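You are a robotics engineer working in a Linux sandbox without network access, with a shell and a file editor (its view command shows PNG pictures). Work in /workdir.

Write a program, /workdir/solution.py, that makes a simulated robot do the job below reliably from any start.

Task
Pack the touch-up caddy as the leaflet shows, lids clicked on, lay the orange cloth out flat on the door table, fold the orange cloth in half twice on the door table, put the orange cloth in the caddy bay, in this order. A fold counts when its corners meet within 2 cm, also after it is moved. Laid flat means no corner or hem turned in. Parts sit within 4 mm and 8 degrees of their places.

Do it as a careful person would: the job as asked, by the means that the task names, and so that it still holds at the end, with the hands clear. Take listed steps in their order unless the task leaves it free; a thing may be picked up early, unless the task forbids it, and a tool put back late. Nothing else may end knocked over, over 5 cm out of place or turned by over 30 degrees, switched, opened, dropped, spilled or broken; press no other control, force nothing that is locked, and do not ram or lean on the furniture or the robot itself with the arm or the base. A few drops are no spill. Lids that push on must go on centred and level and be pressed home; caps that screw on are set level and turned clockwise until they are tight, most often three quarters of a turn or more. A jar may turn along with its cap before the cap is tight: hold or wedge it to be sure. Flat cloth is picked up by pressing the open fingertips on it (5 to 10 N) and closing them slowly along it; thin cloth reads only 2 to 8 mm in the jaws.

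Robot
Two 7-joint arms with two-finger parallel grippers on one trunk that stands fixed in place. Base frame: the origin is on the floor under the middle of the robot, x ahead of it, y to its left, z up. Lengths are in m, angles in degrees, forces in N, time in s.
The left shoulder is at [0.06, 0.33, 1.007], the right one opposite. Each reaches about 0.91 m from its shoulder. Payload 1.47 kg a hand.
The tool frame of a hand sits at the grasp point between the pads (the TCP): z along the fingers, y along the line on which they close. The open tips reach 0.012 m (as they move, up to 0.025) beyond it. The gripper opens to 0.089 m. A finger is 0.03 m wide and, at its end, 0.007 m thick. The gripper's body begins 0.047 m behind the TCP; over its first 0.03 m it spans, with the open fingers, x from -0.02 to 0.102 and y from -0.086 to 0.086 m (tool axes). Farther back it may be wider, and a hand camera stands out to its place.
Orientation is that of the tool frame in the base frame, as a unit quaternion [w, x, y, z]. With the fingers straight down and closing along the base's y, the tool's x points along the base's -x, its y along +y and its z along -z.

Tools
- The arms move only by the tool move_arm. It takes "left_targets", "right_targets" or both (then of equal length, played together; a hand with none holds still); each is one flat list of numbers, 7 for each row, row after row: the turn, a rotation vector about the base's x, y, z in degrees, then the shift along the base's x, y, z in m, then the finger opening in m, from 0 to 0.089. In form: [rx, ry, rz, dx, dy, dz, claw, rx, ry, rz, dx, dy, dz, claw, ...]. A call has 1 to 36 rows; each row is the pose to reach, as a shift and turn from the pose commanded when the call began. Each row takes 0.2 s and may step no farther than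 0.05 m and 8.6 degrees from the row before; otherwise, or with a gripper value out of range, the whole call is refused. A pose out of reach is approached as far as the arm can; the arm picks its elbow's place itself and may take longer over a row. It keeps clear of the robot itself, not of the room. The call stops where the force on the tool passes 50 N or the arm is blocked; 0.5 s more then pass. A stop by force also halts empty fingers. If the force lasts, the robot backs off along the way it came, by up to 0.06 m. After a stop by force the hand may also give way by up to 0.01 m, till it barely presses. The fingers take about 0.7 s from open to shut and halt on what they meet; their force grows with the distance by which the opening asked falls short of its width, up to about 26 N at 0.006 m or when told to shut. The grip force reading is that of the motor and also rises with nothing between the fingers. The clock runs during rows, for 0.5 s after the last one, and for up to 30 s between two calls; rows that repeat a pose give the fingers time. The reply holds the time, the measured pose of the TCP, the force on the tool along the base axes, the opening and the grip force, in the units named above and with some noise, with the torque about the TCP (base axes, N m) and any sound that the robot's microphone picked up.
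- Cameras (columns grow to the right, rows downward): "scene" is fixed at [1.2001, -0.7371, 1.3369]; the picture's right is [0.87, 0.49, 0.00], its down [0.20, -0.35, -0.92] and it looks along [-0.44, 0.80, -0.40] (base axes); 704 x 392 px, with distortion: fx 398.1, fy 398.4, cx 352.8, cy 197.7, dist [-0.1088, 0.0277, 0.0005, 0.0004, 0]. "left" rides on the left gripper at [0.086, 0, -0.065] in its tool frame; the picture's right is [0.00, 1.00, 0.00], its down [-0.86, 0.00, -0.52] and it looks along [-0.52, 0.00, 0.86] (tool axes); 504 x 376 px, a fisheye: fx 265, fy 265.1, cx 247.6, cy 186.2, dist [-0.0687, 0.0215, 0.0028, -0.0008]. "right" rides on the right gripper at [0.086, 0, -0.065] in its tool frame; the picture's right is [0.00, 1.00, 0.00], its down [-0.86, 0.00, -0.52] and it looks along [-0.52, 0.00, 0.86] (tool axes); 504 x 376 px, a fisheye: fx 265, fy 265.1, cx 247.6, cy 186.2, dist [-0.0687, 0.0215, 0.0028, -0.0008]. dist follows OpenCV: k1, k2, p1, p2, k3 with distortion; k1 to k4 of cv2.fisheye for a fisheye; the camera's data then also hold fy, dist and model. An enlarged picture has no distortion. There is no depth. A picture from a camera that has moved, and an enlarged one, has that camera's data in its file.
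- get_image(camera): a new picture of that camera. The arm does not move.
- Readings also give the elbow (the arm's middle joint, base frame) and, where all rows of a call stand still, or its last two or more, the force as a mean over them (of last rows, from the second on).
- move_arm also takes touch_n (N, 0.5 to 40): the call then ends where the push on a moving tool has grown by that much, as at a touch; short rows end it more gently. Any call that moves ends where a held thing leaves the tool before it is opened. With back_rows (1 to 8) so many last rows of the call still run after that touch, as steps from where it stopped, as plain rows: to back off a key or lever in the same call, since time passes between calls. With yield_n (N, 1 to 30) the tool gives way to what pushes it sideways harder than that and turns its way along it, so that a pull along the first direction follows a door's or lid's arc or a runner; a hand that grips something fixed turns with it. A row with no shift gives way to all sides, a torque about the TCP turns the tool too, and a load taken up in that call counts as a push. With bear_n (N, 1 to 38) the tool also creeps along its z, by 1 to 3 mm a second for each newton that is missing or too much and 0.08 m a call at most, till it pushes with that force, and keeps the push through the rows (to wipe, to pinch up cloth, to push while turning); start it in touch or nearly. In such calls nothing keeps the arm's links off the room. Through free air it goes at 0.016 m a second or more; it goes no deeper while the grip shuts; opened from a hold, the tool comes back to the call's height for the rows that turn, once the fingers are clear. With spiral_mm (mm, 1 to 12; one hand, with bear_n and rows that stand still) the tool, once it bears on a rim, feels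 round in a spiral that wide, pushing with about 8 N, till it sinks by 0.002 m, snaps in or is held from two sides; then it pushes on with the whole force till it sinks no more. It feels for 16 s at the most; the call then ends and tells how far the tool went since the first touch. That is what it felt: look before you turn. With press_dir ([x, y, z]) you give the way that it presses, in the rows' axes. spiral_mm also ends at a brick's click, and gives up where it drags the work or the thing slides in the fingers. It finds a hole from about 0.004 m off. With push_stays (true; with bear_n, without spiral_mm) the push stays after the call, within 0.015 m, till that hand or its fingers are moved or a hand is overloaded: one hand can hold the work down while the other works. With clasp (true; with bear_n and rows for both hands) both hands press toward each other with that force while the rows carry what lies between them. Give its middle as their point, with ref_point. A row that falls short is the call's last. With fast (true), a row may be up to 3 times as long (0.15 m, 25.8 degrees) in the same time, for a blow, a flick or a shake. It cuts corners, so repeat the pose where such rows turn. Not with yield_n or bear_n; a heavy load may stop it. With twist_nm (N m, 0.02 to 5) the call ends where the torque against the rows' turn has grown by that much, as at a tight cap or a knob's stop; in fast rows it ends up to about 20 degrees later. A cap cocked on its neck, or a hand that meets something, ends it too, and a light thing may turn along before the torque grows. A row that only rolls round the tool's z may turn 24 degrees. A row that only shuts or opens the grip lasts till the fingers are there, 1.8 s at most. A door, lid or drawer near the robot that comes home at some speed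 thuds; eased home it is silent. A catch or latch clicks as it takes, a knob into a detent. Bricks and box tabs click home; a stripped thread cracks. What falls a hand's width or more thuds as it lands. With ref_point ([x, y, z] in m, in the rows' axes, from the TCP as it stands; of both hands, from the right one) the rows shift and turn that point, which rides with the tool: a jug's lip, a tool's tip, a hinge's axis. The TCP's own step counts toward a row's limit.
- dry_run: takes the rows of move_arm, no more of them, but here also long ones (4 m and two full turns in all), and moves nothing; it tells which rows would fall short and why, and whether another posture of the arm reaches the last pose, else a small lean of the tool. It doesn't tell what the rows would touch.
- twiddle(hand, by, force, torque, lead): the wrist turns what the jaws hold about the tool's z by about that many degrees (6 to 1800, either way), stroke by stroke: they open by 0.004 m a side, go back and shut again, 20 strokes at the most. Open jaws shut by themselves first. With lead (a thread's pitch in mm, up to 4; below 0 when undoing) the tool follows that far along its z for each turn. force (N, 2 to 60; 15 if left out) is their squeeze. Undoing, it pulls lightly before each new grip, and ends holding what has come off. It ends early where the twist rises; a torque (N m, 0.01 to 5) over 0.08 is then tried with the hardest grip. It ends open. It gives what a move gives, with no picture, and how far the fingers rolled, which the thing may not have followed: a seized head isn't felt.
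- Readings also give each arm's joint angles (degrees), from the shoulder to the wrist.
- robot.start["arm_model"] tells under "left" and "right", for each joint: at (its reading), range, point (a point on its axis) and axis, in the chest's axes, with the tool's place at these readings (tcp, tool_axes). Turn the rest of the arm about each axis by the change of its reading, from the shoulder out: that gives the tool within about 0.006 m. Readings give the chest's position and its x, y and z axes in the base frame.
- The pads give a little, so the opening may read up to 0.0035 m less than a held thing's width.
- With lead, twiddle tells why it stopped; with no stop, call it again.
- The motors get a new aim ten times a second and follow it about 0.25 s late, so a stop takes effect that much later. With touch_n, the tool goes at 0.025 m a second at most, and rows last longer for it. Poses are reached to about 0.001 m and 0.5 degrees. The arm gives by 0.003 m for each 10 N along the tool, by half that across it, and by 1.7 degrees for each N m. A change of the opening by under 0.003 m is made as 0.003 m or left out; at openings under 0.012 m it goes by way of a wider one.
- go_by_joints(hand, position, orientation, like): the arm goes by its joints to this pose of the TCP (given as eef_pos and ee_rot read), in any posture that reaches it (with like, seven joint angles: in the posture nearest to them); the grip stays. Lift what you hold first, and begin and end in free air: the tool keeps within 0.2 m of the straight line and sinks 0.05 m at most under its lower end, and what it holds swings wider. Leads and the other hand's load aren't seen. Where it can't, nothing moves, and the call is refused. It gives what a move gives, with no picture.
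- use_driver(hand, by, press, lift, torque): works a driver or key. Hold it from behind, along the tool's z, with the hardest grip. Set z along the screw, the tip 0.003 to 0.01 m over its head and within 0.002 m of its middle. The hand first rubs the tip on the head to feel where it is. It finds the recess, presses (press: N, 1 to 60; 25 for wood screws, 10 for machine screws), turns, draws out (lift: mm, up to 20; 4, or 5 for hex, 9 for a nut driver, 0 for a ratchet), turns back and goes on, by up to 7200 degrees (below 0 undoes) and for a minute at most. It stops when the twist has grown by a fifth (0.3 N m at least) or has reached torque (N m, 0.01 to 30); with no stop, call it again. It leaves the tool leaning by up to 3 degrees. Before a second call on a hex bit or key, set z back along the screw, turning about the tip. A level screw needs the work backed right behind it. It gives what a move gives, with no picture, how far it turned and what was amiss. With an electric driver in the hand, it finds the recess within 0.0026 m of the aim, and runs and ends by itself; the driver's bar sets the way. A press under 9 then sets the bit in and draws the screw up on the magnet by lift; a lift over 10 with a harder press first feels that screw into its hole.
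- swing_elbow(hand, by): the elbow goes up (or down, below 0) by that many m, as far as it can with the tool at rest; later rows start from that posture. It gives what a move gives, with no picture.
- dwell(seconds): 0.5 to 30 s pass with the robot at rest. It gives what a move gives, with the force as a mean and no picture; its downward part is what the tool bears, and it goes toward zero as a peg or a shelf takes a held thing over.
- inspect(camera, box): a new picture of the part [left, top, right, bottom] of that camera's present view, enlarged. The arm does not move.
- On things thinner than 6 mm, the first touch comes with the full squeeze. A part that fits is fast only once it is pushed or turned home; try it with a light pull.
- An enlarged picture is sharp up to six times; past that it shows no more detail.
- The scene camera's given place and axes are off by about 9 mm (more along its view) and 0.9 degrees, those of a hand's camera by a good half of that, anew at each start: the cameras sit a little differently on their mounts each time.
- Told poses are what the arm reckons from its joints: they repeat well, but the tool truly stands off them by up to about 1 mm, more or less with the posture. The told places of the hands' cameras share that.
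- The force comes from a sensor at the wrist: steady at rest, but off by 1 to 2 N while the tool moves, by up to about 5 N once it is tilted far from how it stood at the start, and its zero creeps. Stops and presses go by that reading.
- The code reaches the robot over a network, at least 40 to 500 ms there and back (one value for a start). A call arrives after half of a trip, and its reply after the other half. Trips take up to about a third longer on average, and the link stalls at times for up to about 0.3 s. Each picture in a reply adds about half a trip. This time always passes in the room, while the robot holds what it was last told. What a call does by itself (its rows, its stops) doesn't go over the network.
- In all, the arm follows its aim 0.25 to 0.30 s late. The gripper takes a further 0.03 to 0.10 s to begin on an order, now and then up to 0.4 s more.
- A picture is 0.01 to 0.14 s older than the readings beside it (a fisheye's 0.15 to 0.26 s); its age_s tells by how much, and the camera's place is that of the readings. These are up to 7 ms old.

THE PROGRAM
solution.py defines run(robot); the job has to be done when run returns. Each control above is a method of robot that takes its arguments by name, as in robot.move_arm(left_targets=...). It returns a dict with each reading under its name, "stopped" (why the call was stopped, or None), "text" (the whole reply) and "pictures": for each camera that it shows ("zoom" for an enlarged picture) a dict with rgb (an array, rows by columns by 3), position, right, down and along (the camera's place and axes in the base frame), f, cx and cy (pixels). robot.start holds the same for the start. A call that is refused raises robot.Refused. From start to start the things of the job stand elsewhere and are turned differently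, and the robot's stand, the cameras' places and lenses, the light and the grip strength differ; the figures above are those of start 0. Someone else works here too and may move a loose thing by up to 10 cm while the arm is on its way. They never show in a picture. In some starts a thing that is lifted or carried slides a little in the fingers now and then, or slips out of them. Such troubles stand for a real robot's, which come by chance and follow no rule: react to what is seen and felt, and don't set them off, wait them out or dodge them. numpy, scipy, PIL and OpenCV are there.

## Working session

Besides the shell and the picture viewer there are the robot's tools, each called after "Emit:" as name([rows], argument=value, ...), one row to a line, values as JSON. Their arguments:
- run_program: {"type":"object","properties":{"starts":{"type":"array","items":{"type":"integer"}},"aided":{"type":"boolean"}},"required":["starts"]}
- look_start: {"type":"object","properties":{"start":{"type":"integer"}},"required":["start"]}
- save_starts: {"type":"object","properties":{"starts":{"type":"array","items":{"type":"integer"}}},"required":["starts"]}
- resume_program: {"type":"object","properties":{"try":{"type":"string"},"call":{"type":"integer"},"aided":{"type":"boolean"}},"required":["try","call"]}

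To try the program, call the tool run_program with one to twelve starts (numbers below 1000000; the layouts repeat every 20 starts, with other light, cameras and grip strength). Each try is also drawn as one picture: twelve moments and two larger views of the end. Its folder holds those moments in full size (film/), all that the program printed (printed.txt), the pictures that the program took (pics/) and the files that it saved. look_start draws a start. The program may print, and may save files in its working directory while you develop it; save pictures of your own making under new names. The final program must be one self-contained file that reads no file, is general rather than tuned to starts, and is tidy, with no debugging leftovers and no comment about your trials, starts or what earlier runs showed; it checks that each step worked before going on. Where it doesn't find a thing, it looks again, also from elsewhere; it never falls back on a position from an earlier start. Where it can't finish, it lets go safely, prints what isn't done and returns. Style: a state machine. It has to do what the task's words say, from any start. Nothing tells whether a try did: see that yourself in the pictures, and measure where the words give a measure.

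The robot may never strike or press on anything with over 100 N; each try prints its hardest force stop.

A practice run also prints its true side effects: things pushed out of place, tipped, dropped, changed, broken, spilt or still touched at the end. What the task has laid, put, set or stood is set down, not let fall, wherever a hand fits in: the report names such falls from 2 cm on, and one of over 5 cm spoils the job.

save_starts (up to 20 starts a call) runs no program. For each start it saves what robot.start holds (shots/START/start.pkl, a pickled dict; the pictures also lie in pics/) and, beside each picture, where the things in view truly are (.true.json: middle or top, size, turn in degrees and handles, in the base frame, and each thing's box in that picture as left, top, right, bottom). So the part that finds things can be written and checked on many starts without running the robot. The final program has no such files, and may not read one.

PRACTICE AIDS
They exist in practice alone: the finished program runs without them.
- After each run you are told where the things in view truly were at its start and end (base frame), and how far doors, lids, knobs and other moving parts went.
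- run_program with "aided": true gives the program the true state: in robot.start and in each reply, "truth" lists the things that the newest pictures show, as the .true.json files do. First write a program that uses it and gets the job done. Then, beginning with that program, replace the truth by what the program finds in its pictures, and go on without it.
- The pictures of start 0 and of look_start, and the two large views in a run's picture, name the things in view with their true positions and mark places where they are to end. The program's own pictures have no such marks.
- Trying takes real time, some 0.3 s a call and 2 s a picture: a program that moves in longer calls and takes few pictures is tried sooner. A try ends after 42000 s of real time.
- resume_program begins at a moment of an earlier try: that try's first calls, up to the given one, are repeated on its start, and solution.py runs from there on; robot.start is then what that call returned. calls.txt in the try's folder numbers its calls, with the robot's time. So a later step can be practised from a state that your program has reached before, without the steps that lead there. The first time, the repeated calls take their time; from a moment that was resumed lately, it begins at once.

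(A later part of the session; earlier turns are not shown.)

```bash
cd /workdir; cat src/c_parts.py src/d_stand.py src/e_cloth.py
```

```text
# ---------------------------------------------------------------- the parts

# The least and the greatest tints of each shade, against those of the bare wood.
SHADES = {'white': ((-0.22, -0.3, 0.15), (-0.14, -0.21, 0.9)), 'sage': ((-0.46, 0.0, -0.3), (-0.33, 0.08, 0.25)),
          'walnut': ((0.15, -0.03, -0.9), (0.28, 0.18, -0.35)), 'black': ((-0.22, -0.32, -1.8), (-0.11, -0.19, -0.35))}
PAINTS = 'white', 'sage', 'walnut'


@dataclass(frozen=True)
class Kind:
    name: str
    length: float
    width: float
    height: float
    grip: float      # height of the fingertips over the part's foot
    mouth: float     # z of the foot as it enters its seat
    entered: float   # z of the foot when it is surely in
    home: float      # z of the foot when it is home

    @property
    def round(self):
        return self.length == self.width

    def rims(self):
        return circle(0, self.width / 2, 36) if self.round else rectangle(np.zeros(2), [self.width / 2, self.length / 2])

    def depth(self, xy):
        """How far points of the part's own frame lie inside its outline."""
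        if self.round:
            return self.width / 2 - np.linalg.norm(xy, axis=-1)
        return (np.array([self.width, self.length]) / 2 - abs(xy)).min(-1)


STICK = Kind('stick', 0.048, 0.014, 0.014, 0.0045, RACK_TOP, 0.902, 0.898)
JAR = Kind('jar', 0.035, 0.035, 0.043, 0.0215, RACK_TOP, 0.896, BAY_FLOOR)
LID = Kind('lid', 0.037, 0.037, 0.012, 0.002, 0.928, 0.925, 0.920)
MARKER = Kind('marker', 0.015, 0.015, 0.072, 0.053, RACK_TOP, 0.896, BAY_FLOOR)
JAR_NECK = circle(0, 0.0163, 36)


@dataclass(eq=False)
class Part:
    kind: Kind
    colour: str
    pose: np.ndarray
    foot: float

    @property
    def top(self):
        return self.foot + self.kind.height

    def cloud(self):
        rim = self.kind.rims()[:, :2]
        if not self.kind.round:
            rim = np.vstack([rim, np.array([(a, b) for a in (-0.5, 0.5) for b in (-0.5, 0.5)]) * [self.kind.width, self.kind.length]])
        return np.vstack([at(placed(self.pose, rim), z) for z in np.arange(self.top, self.foot, -0.005)])


def ground(rack, xy):
    """Height of what a loose part stands on."""
    x, y = own(rack, xy)
    if abs(y) > 0.116 or not -0.23 < x < 0.06:
        return TABLE
    return BAY_FLOOR if x < -0.025 else RACK_TOP


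def wood_tint(view, rack):
    spots = np.array([[(x, y) for x in np.linspace(-0.22, 0.05, 40)] for y in np.linspace(-0.14, 0.14, 40)])
    colours = view.colours(at(placed(rack, spots), BAY_FLOOR)).reshape(-1, 3)
    return np.median(tints(colours[colours[:, 0] > 30]), 0)


def likeness(rgb, wood, colour):
    """From 0 to 1: how well pixels match a shade."""
    tint = tints(rgb) - wood
    miss = (tint - np.clip(tint, *SHADES[colour])) / (0.07, 0.1, 0.25)
    return 1 / (1 + (miss ** 2).sum(-1) ** 2).astype(np.float32)


def spot_part(view, wood, kind, colour, centre, half, z, known=()):
    """Pose of the best match for the top of such a part, at height z within the patch and not on a known part, or None."""
    plan = Map(view, centre, np.add(half, 0.032), z, 0.002)
    like = likeness(plan.rgb, wood, colour)
    if kind is JAR:
        white = likeness(plan.rgb, wood, 'white')
        like = (like >= np.max([likeness(plan.rgb, wood, paint) for paint in PAINTS], 0)).astype(np.float32)
    free = (abs(plan.grid - centre[:2]) < half).all(-1)
    pixels = view.pixels(at(plan.grid, z))
    for part in known:
        free &= part.kind.depth(own(part.pose, view.points(pixels, part.top))) < -0.003
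    offsets = -plan.cell * np.moveaxis(np.indices((33, 33)) - 16, 0, -1)

    def mean(image, area):
        return cv2.filter2D(image, -1, area.astype(np.float32) / area.sum())

    best = 0.52, None
    for yaw in [0] if kind.round else range(-90, 90, 6):
        depth = kind.depth(turned(offsets, -yaw))
        around = abs(depth + 0.004) < 0.002
        if kind is JAR:
            score = np.minimum(mean(like, depth > 0.01), mean(white, abs(depth - 0.0027) < 0.001)) - 0.7 * mean(white, around)
        else:
            score = mean(like, depth > 0.001) - mean(like, around)
        score = np.where(free, score, 0)
        if score.max() > best[0]:
            best = score.max(), np.array([*plan.grid.reshape(-1, 2)[score.argmax()], yaw])
    spot_part.score = best[0]  #dbg
    return best[1]


def measure_part(view, mount, part):
    """Exact pose of a part from a view straight above it."""
    return fit_rims([view.picture], mount, JAR_NECK if part.kind is JAR else part.kind.rims(), part.pose, part.top, (0.003, 0.0015))[0]


def read_strips(view, wood, rack):
    """The paint that the colour strip of each column asks for."""
    spots = np.array([[(STRIP_X, y + d) for d in np.linspace(-0.015, 0.015, 9)] for y in COLUMNS])
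    colours = view.colours(at(placed(rack, spots), RACK_TOP))
    return max(permutations(PAINTS), key=lambda paints: sum(likeness(c, wood, paint).mean() for c, paint in zip(colours, paints)))


# ---------------------------------------------------------------- how to take a part

@dataclass
class Transfer:
    part: Part
    turn: float       # of the tool against the part
    tilt: float
    shift: float      # of the fingers along the tool's x
    span: float       # of the part between the fingers
    take_yaw: float = 0.0   # of the tool
    leave_yaw: float = 0.0
    room: float = -1.0
    merit: float = -np.inf

    @property
    def opening(self):
        return self.span + (0.014 if self.part.kind.round else 0.007)

    def hand(self, xy, foot, yaw):
        R = tool(yaw, self.tilt)
        tips = at(xy[:2] + self.shift * along(yaw), foot + self.part.kind.grip + HALF_FINGER * R[2, 0])
        return tips - tip_length(self.span) * R[:, 2], R


def caddy_cloud(rack):
    walls = [BAY_MIDDLE + (BAY_HALF + grown) * np.array(side) for grown in (0, 0.006)
             for s in np.linspace(-1, 1, 60) for side in ((s, -1), (s, 1), (-1, s), (1, s))]
    walls += [(x, y) for x in np.arange(-0.025, 0.061, 0.003) for y in (-0.116, 0.116)]
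    walls += [(0.06, y) for y in np.arange(-0.116, 0.116, 0.003)]
    return np.vstack([at(placed(rack, walls), z) for z in (RACK_TOP, RACK_TOP - 0.008)])


def near(cloud, xy, radius):
    return np.vstack([cloud[np.linalg.norm(cloud[:, :2] - xy[:2], axis=1) < radius], np.zeros(3)])


def plan_transfer(arm, part, goal, cloud):
    """The grasp that has room around the fingers and lets the arm reach both the part and its goal (x, y, yaw)."""
    kind, cloud = part.kind, near(cloud, part.pose, 0.16)
    best = Transfer(part, 0, 0, 0, 0)

    def yaws(way, pose, foot):
        options = np.arange(-75.0, 106, 15) if kind.round else [wrap(pose[2] + way.turn, 180) + k for k in (0, 180)]
        return [yaw for yaw in options if -75 <= yaw <= 115 and arm.reaches(*way.hand(pose, foot, yaw))]

    for turn, span in [(0, kind.length)] if kind.round else [(0, kind.length), (90, kind.width)]:
        for tilt, shift in product(range(0, 40, 3), [0.0] if kind.round else np.arange(-0.012, 0.0181, 0.003)):
            way = Transfer(part, turn, tilt, shift, span)
            cost = 0.06 * abs(shift - (0 if kind.round else 0.0003 * tilt)) + 3e-5 * tilt
            enough = 0.006 if kind.round else 0.002
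            leave_yaws = yaws(way, goal, kind.home) if enough - cost > best.merit else []
            for yaw in yaws(way, part.pose, part.foot) if leave_yaws else []:
                room = clearance(*way.hand(part.pose, part.foot, yaw), way.opening, cloud)
                merit = min(room, enough) - cost - 5e-6 * abs(yaw - 10)
                if merit > best.merit:
                    best = Transfer(part, turn, tilt, shift, span, yaw, min(leave_yaws, key=lambda y: abs(y - 10)), room, merit)
    return best


def plan_nudge(arm, part, goal, cloud):
    """How to slide a hemmed-in part under the shut fingertips to where it can be taken: (hand pose, shift), or None."""
    cloud = near(cloud, part.pose, 0.19)
    presses = []
    for yaw, offset in product(range(-45, 91, 15), product((-0.005, 0, 0.005), repeat=2)):
        lean = arm.least_tilt(part.pose[:2] + 0.02 * along(yaw), part.top, yaw)
        if lean < 36:
            spot = part.pose[:2] + offset + min(0.0015 * lean, HALF_FINGER - 0.002) * along(yaw)
            pose = tip_pose(spot, part.top, yaw, lean, 0)
            presses.append((min(clearance(*pose, 0, cloud), 0.002) - 0.1 * np.linalg.norm(offset) - 3e-5 * lean, pose))
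    pose = max(presses, key=lambda press: press[0])[1] if presses else None
    low = cloud[cloud[:, 2] > part.foot]
    for distance in (0.015, 0.03) if presses else ():
        choices = []
        for shift in distance * along(np.arange(0, 360, 30)):
            depths = [part.kind.depth(own(part.pose, low[:, :2] - s * shift)).max(initial=-1) for s in (0, 0.5, 1)]
            if max(depths[1:]) < min(depths[0], -0.004) + 0.001 and arm.reaches(pose[0] + at(shift, 0), pose[1]):
                way = plan_transfer(arm, Part(part.kind, part.colour, part.pose + at(shift, 0), part.foot), goal, cloud)
                choices.append((way.merit - 0.1 * depths[2], way.room, shift))
        if choices and max(choices, key=lambda choice: choice[0])[1] > 0.002:
            return pose, at(max(choices, key=lambda choice: choice[0])[2], 0)
    return None


# ---------------------------------------------------------------- the leaflet's stand

# In the stand's own frame x runs away from the robot; the board leans toward the robot, over the base plate.
STAND_HALF = np.array([0.0965, 0.21])
BOARD = np.array([(0.0965, -0.21, TABLE + 0.003), (0.0965, 0.21, TABLE + 0.003), (-0.048, 0.21, TABLE + 0.265), (-0.048, -0.21, TABLE + 0.265)])
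PLATE = np.array([(0.0, 0.21, TABLE), (-0.0965, 0.21, TABLE), (-0.0965, -0.21, TABLE), (0.0, -0.21, TABLE)])
GUSSET = np.array([-0.058, -0.126])


def spot_stand(view, wood, corners, centre, half):
    """Pose of the stand, by the white edges that run through these of its corners, or None."""
    tint = tints(cv2.GaussianBlur(view.picture['rgb'].astype(np.float32), (0, 0), 0.7)) - wood
    white = np.clip(-(tint[..., 0] + tint[..., 1]) / 0.3, 0, 1) * (tint[..., 2] > -0.7) * (tint[..., 0] > -0.4)
    white = np.pad(white, 1)
    edges = list(zip(corners, corners[1:]))
    spots = np.vstack([a + np.linspace(0.08, 0.92, 10)[:, None] * (b - a) for a, b in edges])
    inward = np.repeat([unit(corners.mean(0) - (a + b) / 2) for a, b in edges], 10, 0)
    pose, yaws, score = np.array([*centre, 0.0]), np.arange(-24, 25, 4.0), 0.0
    for cell, reach in ((0.01, 0.012), (0.002, 0.004)):
        places = pose[:2] + np.array(list(product(*(np.arange(-h, h, cell) for h in half))))
        scores = []
        for yaw in yaws:
            inside, outside = [np.clip(view.pixels(at(places[:, None] + turned(rim[:, :2], yaw), rim[:, 2])) + 1.5, 0, np.array(white.shape[::-1]) - 1).astype(int)
                               for rim in (spots + reach * inward, spots - reach * inward)]
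            scores.append((white[inside[..., 1], inside[..., 0]] - white[outside[..., 1], outside[..., 0]]).mean(1))
        turn, place = np.unravel_index(np.argmax(scores), np.shape(scores))
        pose, score = np.array([*places[place], yaws[turn]]), max(score, np.max(scores))
        half, yaws = (0.02, 0.02), pose[2] + np.arange(-4, 4.1, 0.5)
    spot_stand.score = score  #dbg
    return pose if score > 0.45 else None


def stand_cloud(pose):
    """Points of the stand's board, base plate and gussets."""
    rise, side = np.mgrid[0:1:28j, -1:1:31j].reshape(2, -1, 1)
    board = BOARD[0] + rise * (BOARD[3] - BOARD[0]) + (side + 1) * (0, STAND_HALF[1], 0)
    plate = at(np.hstack([2 * rise - 1, side]) * STAND_HALF, TABLE + 0.004)
    gussets = np.hstack([-0.085 + 0.065 * rise, np.sign(side + 0.01) * GUSSET[1], TABLE + 0.21 * rise])
    points = np.vstack([board, plate, gussets])
    return at(placed(pose, points), points[:, 2])


def gusset_hold(pose, back=0.0):
    """Pose of the right hand at the gusset on its side, or that far back from it."""
    R = tool(pose[2], 60)
    return at(placed(pose, GUSSET), TABLE + 0.06) - back * R[:, 2], R


# ---------------------------------------------------------------- the cloth as it is seen

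SIDE = 0.31


@dataclass
class Tip:
    index: int          # on the rim
    xy: np.ndarray
    inward: np.ndarray
    angle: float


def cloth_mask(plan, wood):
    """The largest orange patch on the table."""
    tint = tints(cv2.GaussianBlur(plan.rgb, (0, 0), 0.8)) - wood
    orange = plan.seen & (tint[..., 0] > 0.18) & (tint[..., 2] > -1.2) & (plan.grid[..., 0] > TABLE_NEAR + 0.005) & (plan.grid[..., 0] < TABLE_FAR - 0.03)
    orange = cv2.morphologyEx(orange.astype(np.uint8), cv2.MORPH_CLOSE, np.ones((3, 3), np.uint8))
    contours = sorted(cv2.findContours(orange, cv2.RETR_EXTERNAL, cv2.CHAIN_APPROX_NONE)[0], key=cv2.contourArea)
    return cv2.drawContours(np.zeros_like(orange), contours[-1:], -1, 1, -1)


def fit_line(points):
    """Direction and a point of the line through the points."""
    return cv2.fitLine(points * 1e3, cv2.DIST_HUBER, 0, 0.01, 0.01).reshape(2, 2) / [[1.0], [1e3]]


def table_edge(view, y):
    """The x of the table's near edge."""
    plan = Map(view, (TABLE_NEAR, y), (0.03, 0.2))
    change = length(gaussian_filter1d(tints(plan.rgb) * (3, 3, 1), 1.5, axis=0, order=1))
    return plan.grid[np.median(change, 1).argmax(), 0, 0]


class Outline:
    """The cloth's silhouette: its rim, anticlockwise in steps of a millimetre, the tips that stand out of it and the four sides that fit it."""

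    def __init__(self, plan, mask):
        self.plan = plan  #dbg
        self.share = mask.sum() * plan.cell ** 2 / SIDE ** 2
        self.middle = plan.grid[mask > 0].mean(0)
        contour = max(cv2.findContours(mask, cv2.RETR_EXTERNAL, cv2.CHAIN_APPROX_NONE)[0], key=len)
        rim = gaussian_filter1d(plan.xy(contour[:, 0]), 1.0, axis=0, mode='wrap')
        rim = rim if cross(rim, np.roll(rim, -1, 0)).sum() > 0 else rim[::-1]
        rim = np.vstack([rim, rim[:1]])
        run = np.r_[0, np.cumsum(length(np.diff(rim, axis=0)))]
        self.rim = np.stack([np.interp(np.arange(0, run[-1], 0.001), run, axis) for axis in rim.T], 1)
        self.tips = self.find_tips()
        self.corners = self.fit_corners()
        self.sides = length(self.corners - np.roll(self.corners, 1, 0))
        self.gaps = np.array([self.gap(corner) for corner in self.corners])

    def find_tips(self):
        def bend(span):
            back, ahead = (unit(np.roll(self.rim, k, 0) - self.rim) for k in (span, -span))
            return np.degrees(np.arctan2(cross(ahead, back), (ahead * back).sum(1))) % 360, unit(ahead + back)

        (wide, inward), (close, _) = bend(25), bend(8)
        angles, tips = (wide + close) / 2, []
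        while angles.min() < 145 or not tips:
            i = angles.argmin()
            tips.append(Tip(i, self.rim[i], inward[i], angles[i]))
            angles[np.arange(i - 20, i + 21) % len(angles)] = 180
        return tips

    def fit_corners(self):
        box = cv2.boxPoints(cv2.minAreaRect(self.rim.astype(np.float32))).astype(float)
        box = box if cross(box[1] - box[0], box[2] - box[1]) > 0 else box[::-1]
        lines = []
        for a, b in zip(box, np.roll(box, -1, 0)):
            run, depth = (self.rim - a) @ (b - a) / length(b - a) ** 2, cross(unit(b - a), self.rim - a)
            side = self.rim[(abs(run - 0.5) < 0.36) & (depth < 0.3 * length(box - np.roll(box, 1, 0)).min())]
            lines.append(fit_line(side if len(side) > 30 else np.array([a, b])))
        crossings = [p + u * cross(q - p, v) / cross(u, v) if abs(cross(u, v)) > 0.7 else corner for corner, (u, p), (v, q) in zip(box, np.roll(lines, 1, 0), lines)]
        return np.array(crossings, float)

    def gap(self, corner):
        """How far the rim falls short of a corner, or of the point where the two hems next to it would meet."""
        nearest = length(self.rim - corner).argmin()
        (u, p), (v, q) = (fit_line(self.rim.take(nearest + side * np.arange(18, 60), 0, mode='wrap')) for side in (-1, 1))
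        blunt = -self.depth(p + u * cross(q - p, v) / cross(u, v)) if abs(cross(u, v)) > 0.85 else 0.015
        return max(-self.depth(corner), blunt, 0)

    def depth(self, xy):
        """How far a spot lies inside the rim."""
        return cv2.pointPolygonTest((self.rim * 1e3).astype(np.float32), tuple(xy * 1e3), True) / 1e3

    def nearest(self, spots):
        return self.rim[length(np.asarray(spots)[:, None] - self.rim).argmin(1)]

    def midline(self, toward):
        """The middle of the side that faces a direction, and that of the opposite side."""
        middles = self.nearest((self.corners + np.roll(self.corners, -1, 0)) / 2)
        first = (middles @ along(toward)).argmax()
        return middles[first], middles[first - 2]

    def ends(self):
        """The two points of the rim that lie farthest apart."""
        rim = self.rim[::3]
        apart = length(rim[:, None] - rim)
        return rim[list(np.unravel_index(apart.argmax(), apart.shape))]

    def hems(self):
        """(doubt, a, b) for all stretches of the rim that could be a whole hem from corner a to corner b."""
        for a, b in permutations(self.tips, 2):
            stretch = np.roll(self.rim, -a.index, 0)[:(b.index - a.index) % len(self.rim) + 1]
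            span, way = length(b.xy - a.xy), unit(b.xy - a.xy)
            if 0.22 < span < SIDE + 0.02 and len(stretch) < 360:
                sharper, blunter = sorted((a.angle, b.angle))
                bow = abs(cross(way, stretch - a.xy)).max()
                yield abs(span - 0.3) / 0.025 + bow / 0.015 + max(sharper - 100, 0) / 5 + max(blunter - 105, 0) / 20 + 0.8 * abs(way[0]), a.xy, b.xy


# ---------------------------------------------------------------- how to pinch the cloth

ONE_LAYER, ALL_LAYERS = 0.042, 0.07   # openings: an inner layer slips out of a narrow pinch and stays in a wide one
HOLDING = 0.0007                      # least opening with cloth between the shut fingers


@dataclass
class Pinch:
    arm: Arm
    xy: np.ndarray
    floor: float
    yaw: float
    tilt: float
    opening: float
    inward: np.ndarray   # the finger on this side keeps its place while the other one closes on it; zero: both move

    @property
    def held(self):
        """Where the fingers meet."""
        closing = along(self.yaw + 90)
        return self.xy + self.opening / 2 * closing * np.sign(closing @ self.inward)

    def pose(self, height, claw):
        xy = self.held + (self.xy - self.held) * claw / self.opening
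        return (*tip_pose(xy, self.floor + height, self.yaw, self.tilt, claw), claw)


def plan_pinch(arm, xy, floor, yaws, opening, inward, cloud):
    """The pinch at the first of the yaws that the arm reaches fairly upright and clear of the points, or None."""
    choices = []
    for rank, yaw in enumerate(yaws):
        pinch = Pinch(arm, xy, floor, yaw, 0.0, opening, np.asarray(inward))
        pinch.tilt = max(arm.least_tilt(spot, floor, yaw) for spot in (xy, pinch.held))
        if pinch.tilt <= 32 and clearance(*pinch.pose(0, opening), near(cloud, xy, 0.2)) > 0.003:
            choices.append((rank + max(pinch.tilt - 16, 0) / 4, pinch))
    return min(choices, key=lambda choice: choice[0])[1] if choices and xy[0] > TABLE_NEAR + 0.02 else None


def around(yaw, most):
    """Angles that stray ever farther from a yaw, to both sides."""
    return yaw + np.array(sorted(range(-most, most + 1, 15), key=abs))
```

```bash
cd /workdir; cat src/f_pack.py src/h_job.py src/z_dbg.py
```

```text
# ---------------------------------------------------------------- the job, as states that each return the next one

@dataclass(eq=False)
class Seat:
    kind: Kind
    colour: str
    spot: np.ndarray   # in the rack's frame
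    tries: int = 0
    filled: bool = False


class Packing:
    """The states that find the caddy and pack it."""

    PECKS = np.vstack([np.zeros((1, 2)), 0.0008 * along([90, 270, 0, 180]), 0.0014 * along([45, 225, 135, 315])])

    def __init__(self, job):
        self.job, self.rig, self.eye, self.arm = job, job.rig, job.eye, job.rig.left
        self.seat = self.way = self.held = None
        self.seats, self.loose = [], []
        self.vain_looks = 0

    def goal(self, seat):
        return np.array([*placed(self.job.rack, seat.spot), self.job.rack[2]])

    def seated(self):
        return [Part(s.kind, s.colour, self.goal(s), s.kind.home) for s in self.seats if s.filled]

    def obstacles(self, but=None):
        return np.vstack([caddy_cloud(self.job.rack)] + [part.cloud() for part in self.seated() + self.loose if part is not but])

    def look_down(self, xy, half, z, yaw=10.0):
        """A close view from straight above a spot."""
        self.rig.go(self.arm, (at(self.arm.p, max(self.arm.p[2], 1.0)), None), (*self.eye.pose(at(xy, 1.11), yaw, 28), 0.07), still=1)
        return self.eye.look(xy, half, z)

    def refit_rack(self, view, reaches):
        rack, _, agreeing = fit_rims([view.picture], self.eye.mount, RACK_RIMS, self.job.rack, RACK_TOP, reaches)
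        dbg('   rack', (rack - self.job.rack) * [1e3, 1e3, 1], round(agreeing, 2))  #dbg
        if agreeing > 0.4:
            self.job.rack = rack
        return agreeing > 0.4

    def find_caddy(self):
        for y in (0.6, 0.35, 0.75, 0.1):
            self.rig.go(self.arm, self.eye.pose([0.55, y, 1.33], 0, 28), still=1)
            view = self.eye.look((0.62, y), (0.2, 0.3))
            self.job.rack = spot_rack(view, (0.62, y), (0.22, 0.35))
            if self.job.rack is not None and self.calibrate(view):
                return self.survey_parts
        raise Trouble('the caddy was not found')

    def calibrate(self, far_view):
        """Finds the camera's mount and the rack's pose from views at several turns, and lists the seats."""
        pictures = [far_view.picture]
        for y, yaw in ((0.06, 0), (0.0, 75), (0.0, -40), (-0.06, 0)):
            self.rig.go(self.arm, self.eye.pose(at(placed(self.job.rack, (0.02, y)), 1.11), self.job.rack[2] + yaw, 25), still=2)
            pictures.append(self.eye.look(placed(self.job.rack, (0.018, 0)), (0.05, 0.12), RACK_TOP).picture)
        rack, mount, agreeing = fit_rims(pictures, np.zeros(6), RACK_RIMS, self.job.rack, RACK_TOP, (0.008, 0.005, 0.003, 0.0015, 0.001), True)
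        dbg('rack', rack, mount, agreeing)  #dbg
        if agreeing < 0.7:
            return False
        self.job.rack, self.eye.mount = rack, mount
        view = View(far_view.picture, mount)
        self.job.wood = wood_tint(view, rack)
        columns = list(zip(read_strips(view, self.job.wood, rack), COLUMNS))
        self.seats = ([Seat(STICK, paint, np.array([SLOT_X, y])) for paint, y in columns] + [Seat(JAR, paint, np.array([0, y])) for paint, y in columns]
                      + [Seat(LID, 'black', np.array([0, y])) for y in COLUMNS] + [Seat(MARKER, 'walnut', np.array([0, MARKER_Y]))])
        return True

    def survey_parts(self):
        """Lists the loose parts in and around the caddy; each look that misses a part is made from another side."""
        side = (0.0, 0.12, -0.12)[self.vain_looks % 3]
        middle = placed(self.job.rack, (-0.09, side))
        self.rig.go(self.arm, (at(self.arm.p, max(self.arm.p[2], 1.02)), None), (*self.eye.pose(at(middle - (0.02, 0), 1.29), 0, 25), WIDE), still=1)
        view = self.eye.look(middle, 0.2)
        rough = spot_rack(view, middle, 0.25) if not self.refit_rack(view, (0.003, 0.0015)) else None
        if rough is not None:
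            self.job.rack = rough
            self.refit_rack(view, (0.004, 0.002))
        marks = [Part(STICK, '', at(placed(self.job.rack, (STRIP_X, y)), self.job.rack[2]), RACK_TOP - STICK.height) for y in COLUMNS]
        marks += [Part(MARKER, '', at(placed(self.job.rack, (0, MARKER_Y)), 0), RACK_TOP - MARKER.height)] + self.seated()
        self.loose = []
        for seat in sorted((s for s in self.seats if not s.filled), key=lambda s: -s.kind.width):
            z = BAY_FLOOR + seat.kind.height
            pose = spot_part(view, self.job.wood, seat.kind, seat.colour, middle, 0.2, z, marks + self.loose)
            if pose is not None:
                foot = ground(self.job.rack, pose)
                pose[:2] = view.points(view.pixels(at(pose, z)), foot + seat.kind.height)
                self.loose.append(Part(seat.kind, seat.colour, pose, foot))
        dbg('loose', [(p.kind.name, p.colour, np.round(p.pose, 3).tolist()) for p in self.loose])  #dbg
        self.seat = None
        return self.check_rack

    def check_rack(self):
        """Measures the rack from close by, and sees whether the part just let go sits in its seat."""
        seat = self.seat
        view = self.look_down(self.goal(seat) if seat else placed(self.job.rack, (0.02, 0)), (0.07, 0.19), RACK_TOP)
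        steady = self.refit_rack(view, (0.002, 0.001))
        if seat:
            top = seat.kind.home + seat.kind.height
            view = self.eye.look(self.goal(seat), 0.045, top)
            pose = spot_part(view, self.job.wood, seat.kind, seat.colour, self.goal(seat), 0.006, top)
            if pose is not None:
                pose = measure_part(view, self.eye.mount, Part(seat.kind, seat.colour, pose, seat.kind.home))
                dbg('   seated', (own(self.job.rack, pose) - seat.spot) * 1e3, wrap(pose[2] - self.job.rack[2], 180))  #dbg
                straight = seat.kind.round or abs(wrap(pose[2] - self.job.rack[2], 180)) < 4
                seat.filled = straight and length(own(self.job.rack, pose) - seat.spot) < 0.004
            if not (seat.filled and steady):
                return self.survey_parts
        return self.choose_part

    def choose_part(self):
        """Of the leaflet's present step, takes the part that is easiest to get at."""
        waiting = [s for s in self.seats if not s.filled]
        if not waiting:
            return self.job.standing.note_place
        step = [s for s in waiting if s.kind is waiting[0].kind and s.tries < 6]
        if not step:
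            raise Trouble(f'the {waiting[0].colour} {waiting[0].kind.name} could not be packed')
        choices = [(plan_transfer(self.arm, part, self.goal(seat), self.obstacles(part)), seat)
                   for seat in step for part in self.loose if part.kind is seat.kind and part.colour == seat.colour]
        if not choices:
            self.vain_looks += 1
            step[0].tries += 2
            return self.survey_parts
        self.way, self.seat = max(choices, key=lambda choice: choice[0].merit)
        self.seat.tries += 1
        return self.take_part

    def take_part(self):
        rig, arm, part = self.rig, self.arm, self.way.part
        dbg('==', part.kind.name, part.colour, rig.reply['time_s'])  #dbg
        view = self.look_down(part.pose, 0.05, part.top, self.way.take_yaw)
        pose = spot_part(view, self.job.wood, part.kind, part.colour, part.pose, 0.008, part.top)
        if pose is None:
            dbg('   GONE')  #dbg
            return self.survey_parts
        part.pose = pose
        part.pose = measure_part(view, self.eye.mount, part)
        self.way = way = plan_transfer(arm, part, self.goal(self.seat), self.obstacles(part))
        dbg('   at', part.pose, 'room %.4f' % way.room, way.turn, way.tilt, round(way.shift, 3), way.take_yaw, true_near(self.eye.truth, part.pose))  #dbg
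        if way.room < 0.001:
            return self.nudge_part
        p, R = way.hand(part.pose, part.foot, way.take_yaw)
        over = p + (part.kind.height - part.kind.grip + 0.008) * UP
        rig.go(arm, (at(p, max(over[2], 0.995)), R, way.opening), (over, R))
        blocked = rig.go(arm, (p, R), step=0.005, touch_n=4) or arm.p[2] > p[2] + 0.002
        if not blocked:
            rig.go(arm, (None, None, way.span - 0.008))
        dbg('   held', blocked, arm.width, (arm.p - p) * 1e3, arm.force)  #dbg
        if blocked or abs(arm.width - way.span) > 0.002:
            rig.go(arm, (None, None, way.opening), (arm.p + 0.03 * UP, None))
            return self.survey_parts
        self.held = (at(part.pose, part.foot) - arm.p) @ arm.R * (1, 0, 1), arm.R
        return self.seat_part

    def holding(self, xy, z, yaw):
        """Hand pose that has the held part's foot there."""
        foot, taken = self.held
        R = Rot.from_euler('z', yaw - 90 - heading(taken[:, 1]), degrees=True).as_matrix() @ taken
        return at(xy, z) - R @ foot, R

    def foot(self):
        return self.arm.p + self.arm.R @ self.held[0]

    def carry(self, xy, z, yaw):
        """Takes the held part to just over a spot, no higher than the things on the way ask for. False if it was lost."""
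        start, cloud = self.foot(), self.obstacles(self.way.part)
        passed = np.vstack([near(cloud, spot, 0.05) for spot in np.linspace(start[:2], xy[:2], 10)])
        high = max(passed[:, 2].max(), z, start[2]) + 0.011
        stopped = self.rig.go(self.arm, (self.arm.p + (high - start[2]) * UP, None), self.holding(xy, high, yaw), self.holding(xy, z + 0.011, yaw), step=0.035)
        if stopped: dbg('   CARRY', stopped, self.arm.width)  #dbg
        return not stopped and abs(self.arm.width - self.way.span) < 0.002

    def seat_part(self):
        """Lowers the part into its seat; where it lands on the rim, it is lifted and tried a little aside."""
        rig, arm, kind, goal = self.rig, self.arm, self.seat.kind, self.goal(self.seat)
        if not self.carry(goal, kind.mouth, self.way.leave_yaw):
            return self.put_back
        bottom = kind.mouth - 0.004 if kind is STICK else kind.home
        for peck in self.PECKS:
            aim = goal[:2] + turned(peck, goal[2])
            rig.go(arm, (arm.p + at(aim, kind.mouth + 0.002) - self.foot(), None), step=0.005, touch_n=3)
            rig.go(arm, (arm.p + at(aim, bottom) - self.foot(), None), step=0.004, touch_n=3)
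            dbg('   peck', peck * 1e3, (self.foot() - at(aim, kind.mouth)) * 1e3, arm.width, heard(rig))  #dbg
            if abs(arm.width - self.way.span) > 0.002:
                break
            if self.foot()[2] < kind.entered:
                self.loose.remove(self.way.part)
                return self.press_lid if kind is LID else self.let_go
            rig.go(arm, (arm.p + 0.002 * UP, None))
        return self.put_back

    def press_lid(self):
        """Lets go of the lid and presses on its middle with the fingertips, harder and harder, until it snaps home."""
        rig, arm, yaw = self.rig, self.arm, self.way.leave_yaw
        goal, top = self.goal(self.seat)[:2], LID.home + LID.height
        tilt = arm.least_tilt(goal + HALF_FINGER * along(yaw), top - 0.02, yaw)
        p, R = tip_pose(goal + min(0.004 * tilt, HALF_FINGER) * along(yaw), top, yaw, tilt, 0.008)
        rig.go(arm, (None, None, self.way.opening), (None, None), (arm.p + 0.02 * UP, None))
        for force in (16, 27, 38, 38):
            rig.go(arm, (p + 0.014 * UP, R, 0.008), (p + 0.007 * UP, R), still=1)
            rig.go(arm, (None, None), still=4, bear_n=force, press_dir=[0, 0, -1])
            dbg('   thumb', force, (arm.p - p) * 1e3, arm.force, heard(rig))  #dbg
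            home = 'snap' in rig.reply['text'] or 'click' in rig.reply['text']
            rig.go(arm, (arm.p + 0.045 * UP, None), step=0.015)
            dbg('   lifted', (arm.p - p) * 1e3, arm.force)  #dbg
            if home:
                break
        return self.check_rack

    def let_go(self):
        self.rig.go(self.arm, (None, None, self.way.opening), (None, None), (self.arm.p + 0.03 * UP, None))
        return self.check_rack

    def put_back(self):
        """Sets a part that would not go in down where it came from, so that it can be taken afresh."""
        rig, arm, part = self.rig, self.arm, self.way.part
        dbg('   PUT BACK', arm.width)  #dbg
        if arm.width > self.way.span - 0.005 and self.carry(part.pose, part.foot, self.way.take_yaw):
            rig.go(arm, (arm.p - 0.016 * UP, None), step=0.004, touch_n=3)
        rig.go(arm, (None, None, self.way.opening), (None, None), (arm.p + 0.03 * UP, None))
        return self.survey_parts

    def nudge_part(self):
        """Slides a part that the fingers cannot get around into the open."""
        rig, arm, part = self.rig, self.arm, self.way.part
        nudge = plan_nudge(arm, part, self.goal(self.seat), self.obstacles(part))
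        if nudge:
            (p, R), shift = nudge
            rig.go(arm, (at(p, 0.995), R, 0), (p + 0.012 * UP, R))
            rig.go(arm, (p - 0.003 * UP, R), step=0.004, touch_n=2)
            dbg('   nudge', shift, (arm.p - p) * 1e3, arm.force)  #dbg
            rig.go(arm, (arm.p + shift, None), step=0.005, bear_n=2.5, press_dir=[0, 0, -1])
            dbg('   nudged', (arm.p - p) * 1e3, arm.force)  #dbg
            rig.go(arm, (arm.p + 0.03 * UP, None))
        return self.survey_parts


class Job:
    """What the states share, and the first and last states."""

    LEFT_POSTURE, RIGHT_POSTURE = [-30, 0, 0, 80, 15, 60, -35], [10, -30, 0, 100, 0, 70, 10]

    def __init__(self, robot):
        self.rig = Rig(robot)
        self.eye = Eye(self.rig)
        self.rack = self.wood = None   # pose of the caddy's rack; tints of its bare wood
        self.packing, self.standing, self.folding = Packing(self), Standing(self), Folding(self)

    def get_ready(self):
        """Turns both hands so that their cameras are on the far side."""
        rig, (left, right) = self.rig, self.rig.arms
        rig.move({left: [(at(left.p, 1.25), None)] * 2, right: [([0.3, right.p[1], 1.22], None), ([0.3, -0.2, 1.25], None)]})
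        rig.swing(right, [0.33, -0.25, 1.2], tool(0, 30), self.RIGHT_POSTURE)
        rig.swing(left, *self.eye.pose([0.55, 0.6, 1.33], 0, 28), self.LEFT_POSTURE)
        return self.packing.find_caddy

    def give_up(self):
        """Lowers whatever the hands hold until it touches, lets go, and puts the stand back."""
        for arm in self.rig.arms:
            if arm.claw < arm.width and arm.width > HOLDING:
                self.rig.go(arm, (at(arm.p, TABLE + 0.03), None), step=0.02, touch_n=4)
                self.rig.go(arm, (None, None, min(arm.width + 0.02, WIDE)), still=2)
            self.rig.go(arm, (arm.p - 0.08 * arm.R[:, 2], None))
        return self.standing.bring_back if self.standing.goal is not None else self.withdraw

    def withdraw(self):
        left = self.rig.left
        self.rig.go(left, (at(left.p, max(left.p[2], 1.2)), None))

    def undone(self):
        standing, folding = self.standing, self.folding
        steps = [(f'packing the {seat.colour} {seat.kind.name}', seat.filled) for seat in self.packing.seats] or [('packing the caddy', False)]
        steps += [('laying the cloth flat', folding.flat), ('folding the cloth twice', folding.folds == 2), ('putting the cloth in the bay', folding.stowed),
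                  ('putting the leaflet back', standing.home is None or length(standing.pose[:2] - standing.home[:2]) < 0.04)]
        return [step for step, done in steps if not done]


def run(robot):
    job = Job(robot)
    state, after_trouble = job.get_ready, [job.give_up, job.withdraw]
    state = dbg_begin(job, state)  #dbg
    while state:
        try:
            dbg_state(job, state)  #dbg
            state = state()
        except (Trouble, robot.Refused) as trouble:
            print('Trouble:', trouble)
            state = after_trouble.pop(0) if after_trouble else None
    undone = job.undone()
    print('Not done: ' + '; '.join(undone) if undone else 'All done.')


import builtins
from itertools import combinations
np.set_printoptions(precision=3, suppress=True, linewidth=220)
DBG = dict(n=0, stop=None, state='')
def dbg(*a):
    with open('log.txt', 'a') as f: builtins.print(*a, file=f)
def tru(things):
    d = {}
    for t in things or []: d.setdefault(t['name'], t)
    return d
def true_near(things, xy):
    c = [t for t in things or [] if 'centre' in t and 'yaw' in t]
    t = min(c, key=lambda t: np.linalg.norm(np.array(t['centre'][:2]) - xy[:2]), default=None)
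    return t and (t['centre'], t['yaw'], t.get('tilt'))
def heard(rig): return [l for l in rig.reply['text'].split('\n') if not l.startswith(('left', 'right', 'time', 'chest'))][:3]
def dbg_move(rig, tracks, first, options):
    miss = {a.side: ((a.p - t[first:first + 36][-1][0]) * 1e3).round() for a, t in tracks.items()}
    if 'touch_n' not in options and 'bear_n' not in options and (rig.reply['stopped'] or max(length(m) for m in miss.values()) > 5): dbg('  !move', rig.reply['time_s'], miss, str(heard(rig))[:400])
def dbg_save(im, tag):
    im = np.ascontiguousarray(im); cv2.putText(im, '%s %s' % (DBG.get('k', ''), tag), (5, im.shape[0] - 8), 0, 0.7, (255, 255, 255)); cv2.imwrite('see%02d.png' % DBG['n'], im); DBG['n'] += 1
def dbg_cloth(s):
    o = s.outline; c = tru(s.eye.truth).get('orange cloth'); C = np.array(c['own_corners']) if c else np.zeros((4, 3))
    dbg('SEE', DBG['n'], DBG['state'], s.last, 't', s.rig.reply['time_s'], 'share %.3f' % o.share, 'sides', (o.sides * 1e3).round(), 'gaps', (o.gaps * 1e3).round(), c and c['lies_open'], 'd', (np.array([length(a - b) for a, b in combinations(C, 2)]) * 1e3).round(), 'z', (C[:, 2] * 1e3 - 880).round())
    im = np.clip(o.plan.rgb, 0, 255).astype(np.uint8)[..., ::-1].copy()
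    for t in o.tips: cv2.putText(im, '%d' % t.angle, tuple(o.plan.cells(t.xy).astype(int).tolist()), 0, 0.4, (255, 255, 255))
    for q in C: cv2.circle(im, tuple(o.plan.cells(q).astype(int).tolist()), 2, (255, 0, 0), -1)
    big = np.full((430, 500, 3), 60, np.uint8); h, w = min(im.shape[0], 430), min(im.shape[1], 500); big[(430 - h) // 2:(430 - h) // 2 + h, (500 - w) // 2:(500 - w) // 2 + w] = im[:h, :w]
    dbg_save(big, '%s %s' % (DBG['state'][:11], s.last or ''))
def dbg_shot(s, tag, xy, half=0.19, z=0.98):
    cam = DBG['scene']; d = (at(xy, z) - cam['position']) @ np.stack([cam['right'], cam['down'], cam['along']], 1); u = np.array([cam['cx'], cam['cy']]) + cam['f'] * d[:2] / d[2]; h = cam['f'] * half / d[2]
    try: r = s.rig.robot.inspect(camera='scene', box=[int(v) for v in (*np.clip(u - (h, 0.86 * h), 0, (660, 350)), *np.clip(u + (h, 0.86 * h), 40, (704, 392)))])
    except Exception as e: return dbg('no shot', e)
    c = tru(r.get('truth')).get('orange cloth'); dbg('SHOT', DBG['n'], tag, s.left.width, s.right.width, c and c['own_corners']); dbg_save(cv2.resize(r['pictures']['zoom']['rgb'][..., ::-1], (500, 430)), tag)
def dbg_stand(s, pose):
    t = tru(s.eye.truth).get('leaflet'); dbg('stand', pose, round(spot_stand.score, 2), t and (t['centre'], t['yaw']))
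def dbg_state(job, state):
    DBG['state'] = state.__name__
    if state.__self__ is not job.packing: dbg('>', state.__name__, job.rig.reply['time_s'])
    dbg_hook(job, state)
def dbg_begin(job, state):
    robot = job.rig.robot; pics = robot.start.setdefault('pictures', {})
    for cam in ('left', 'scene'):
        if cam not in pics: pics.update(robot.get_image(camera=cam)['pictures'])
    DBG['scene'] = pics['scene']
    return dbg_first(job, state)
def dbg_hook(job, state): pass
def dbg_first(job, state): return state
```

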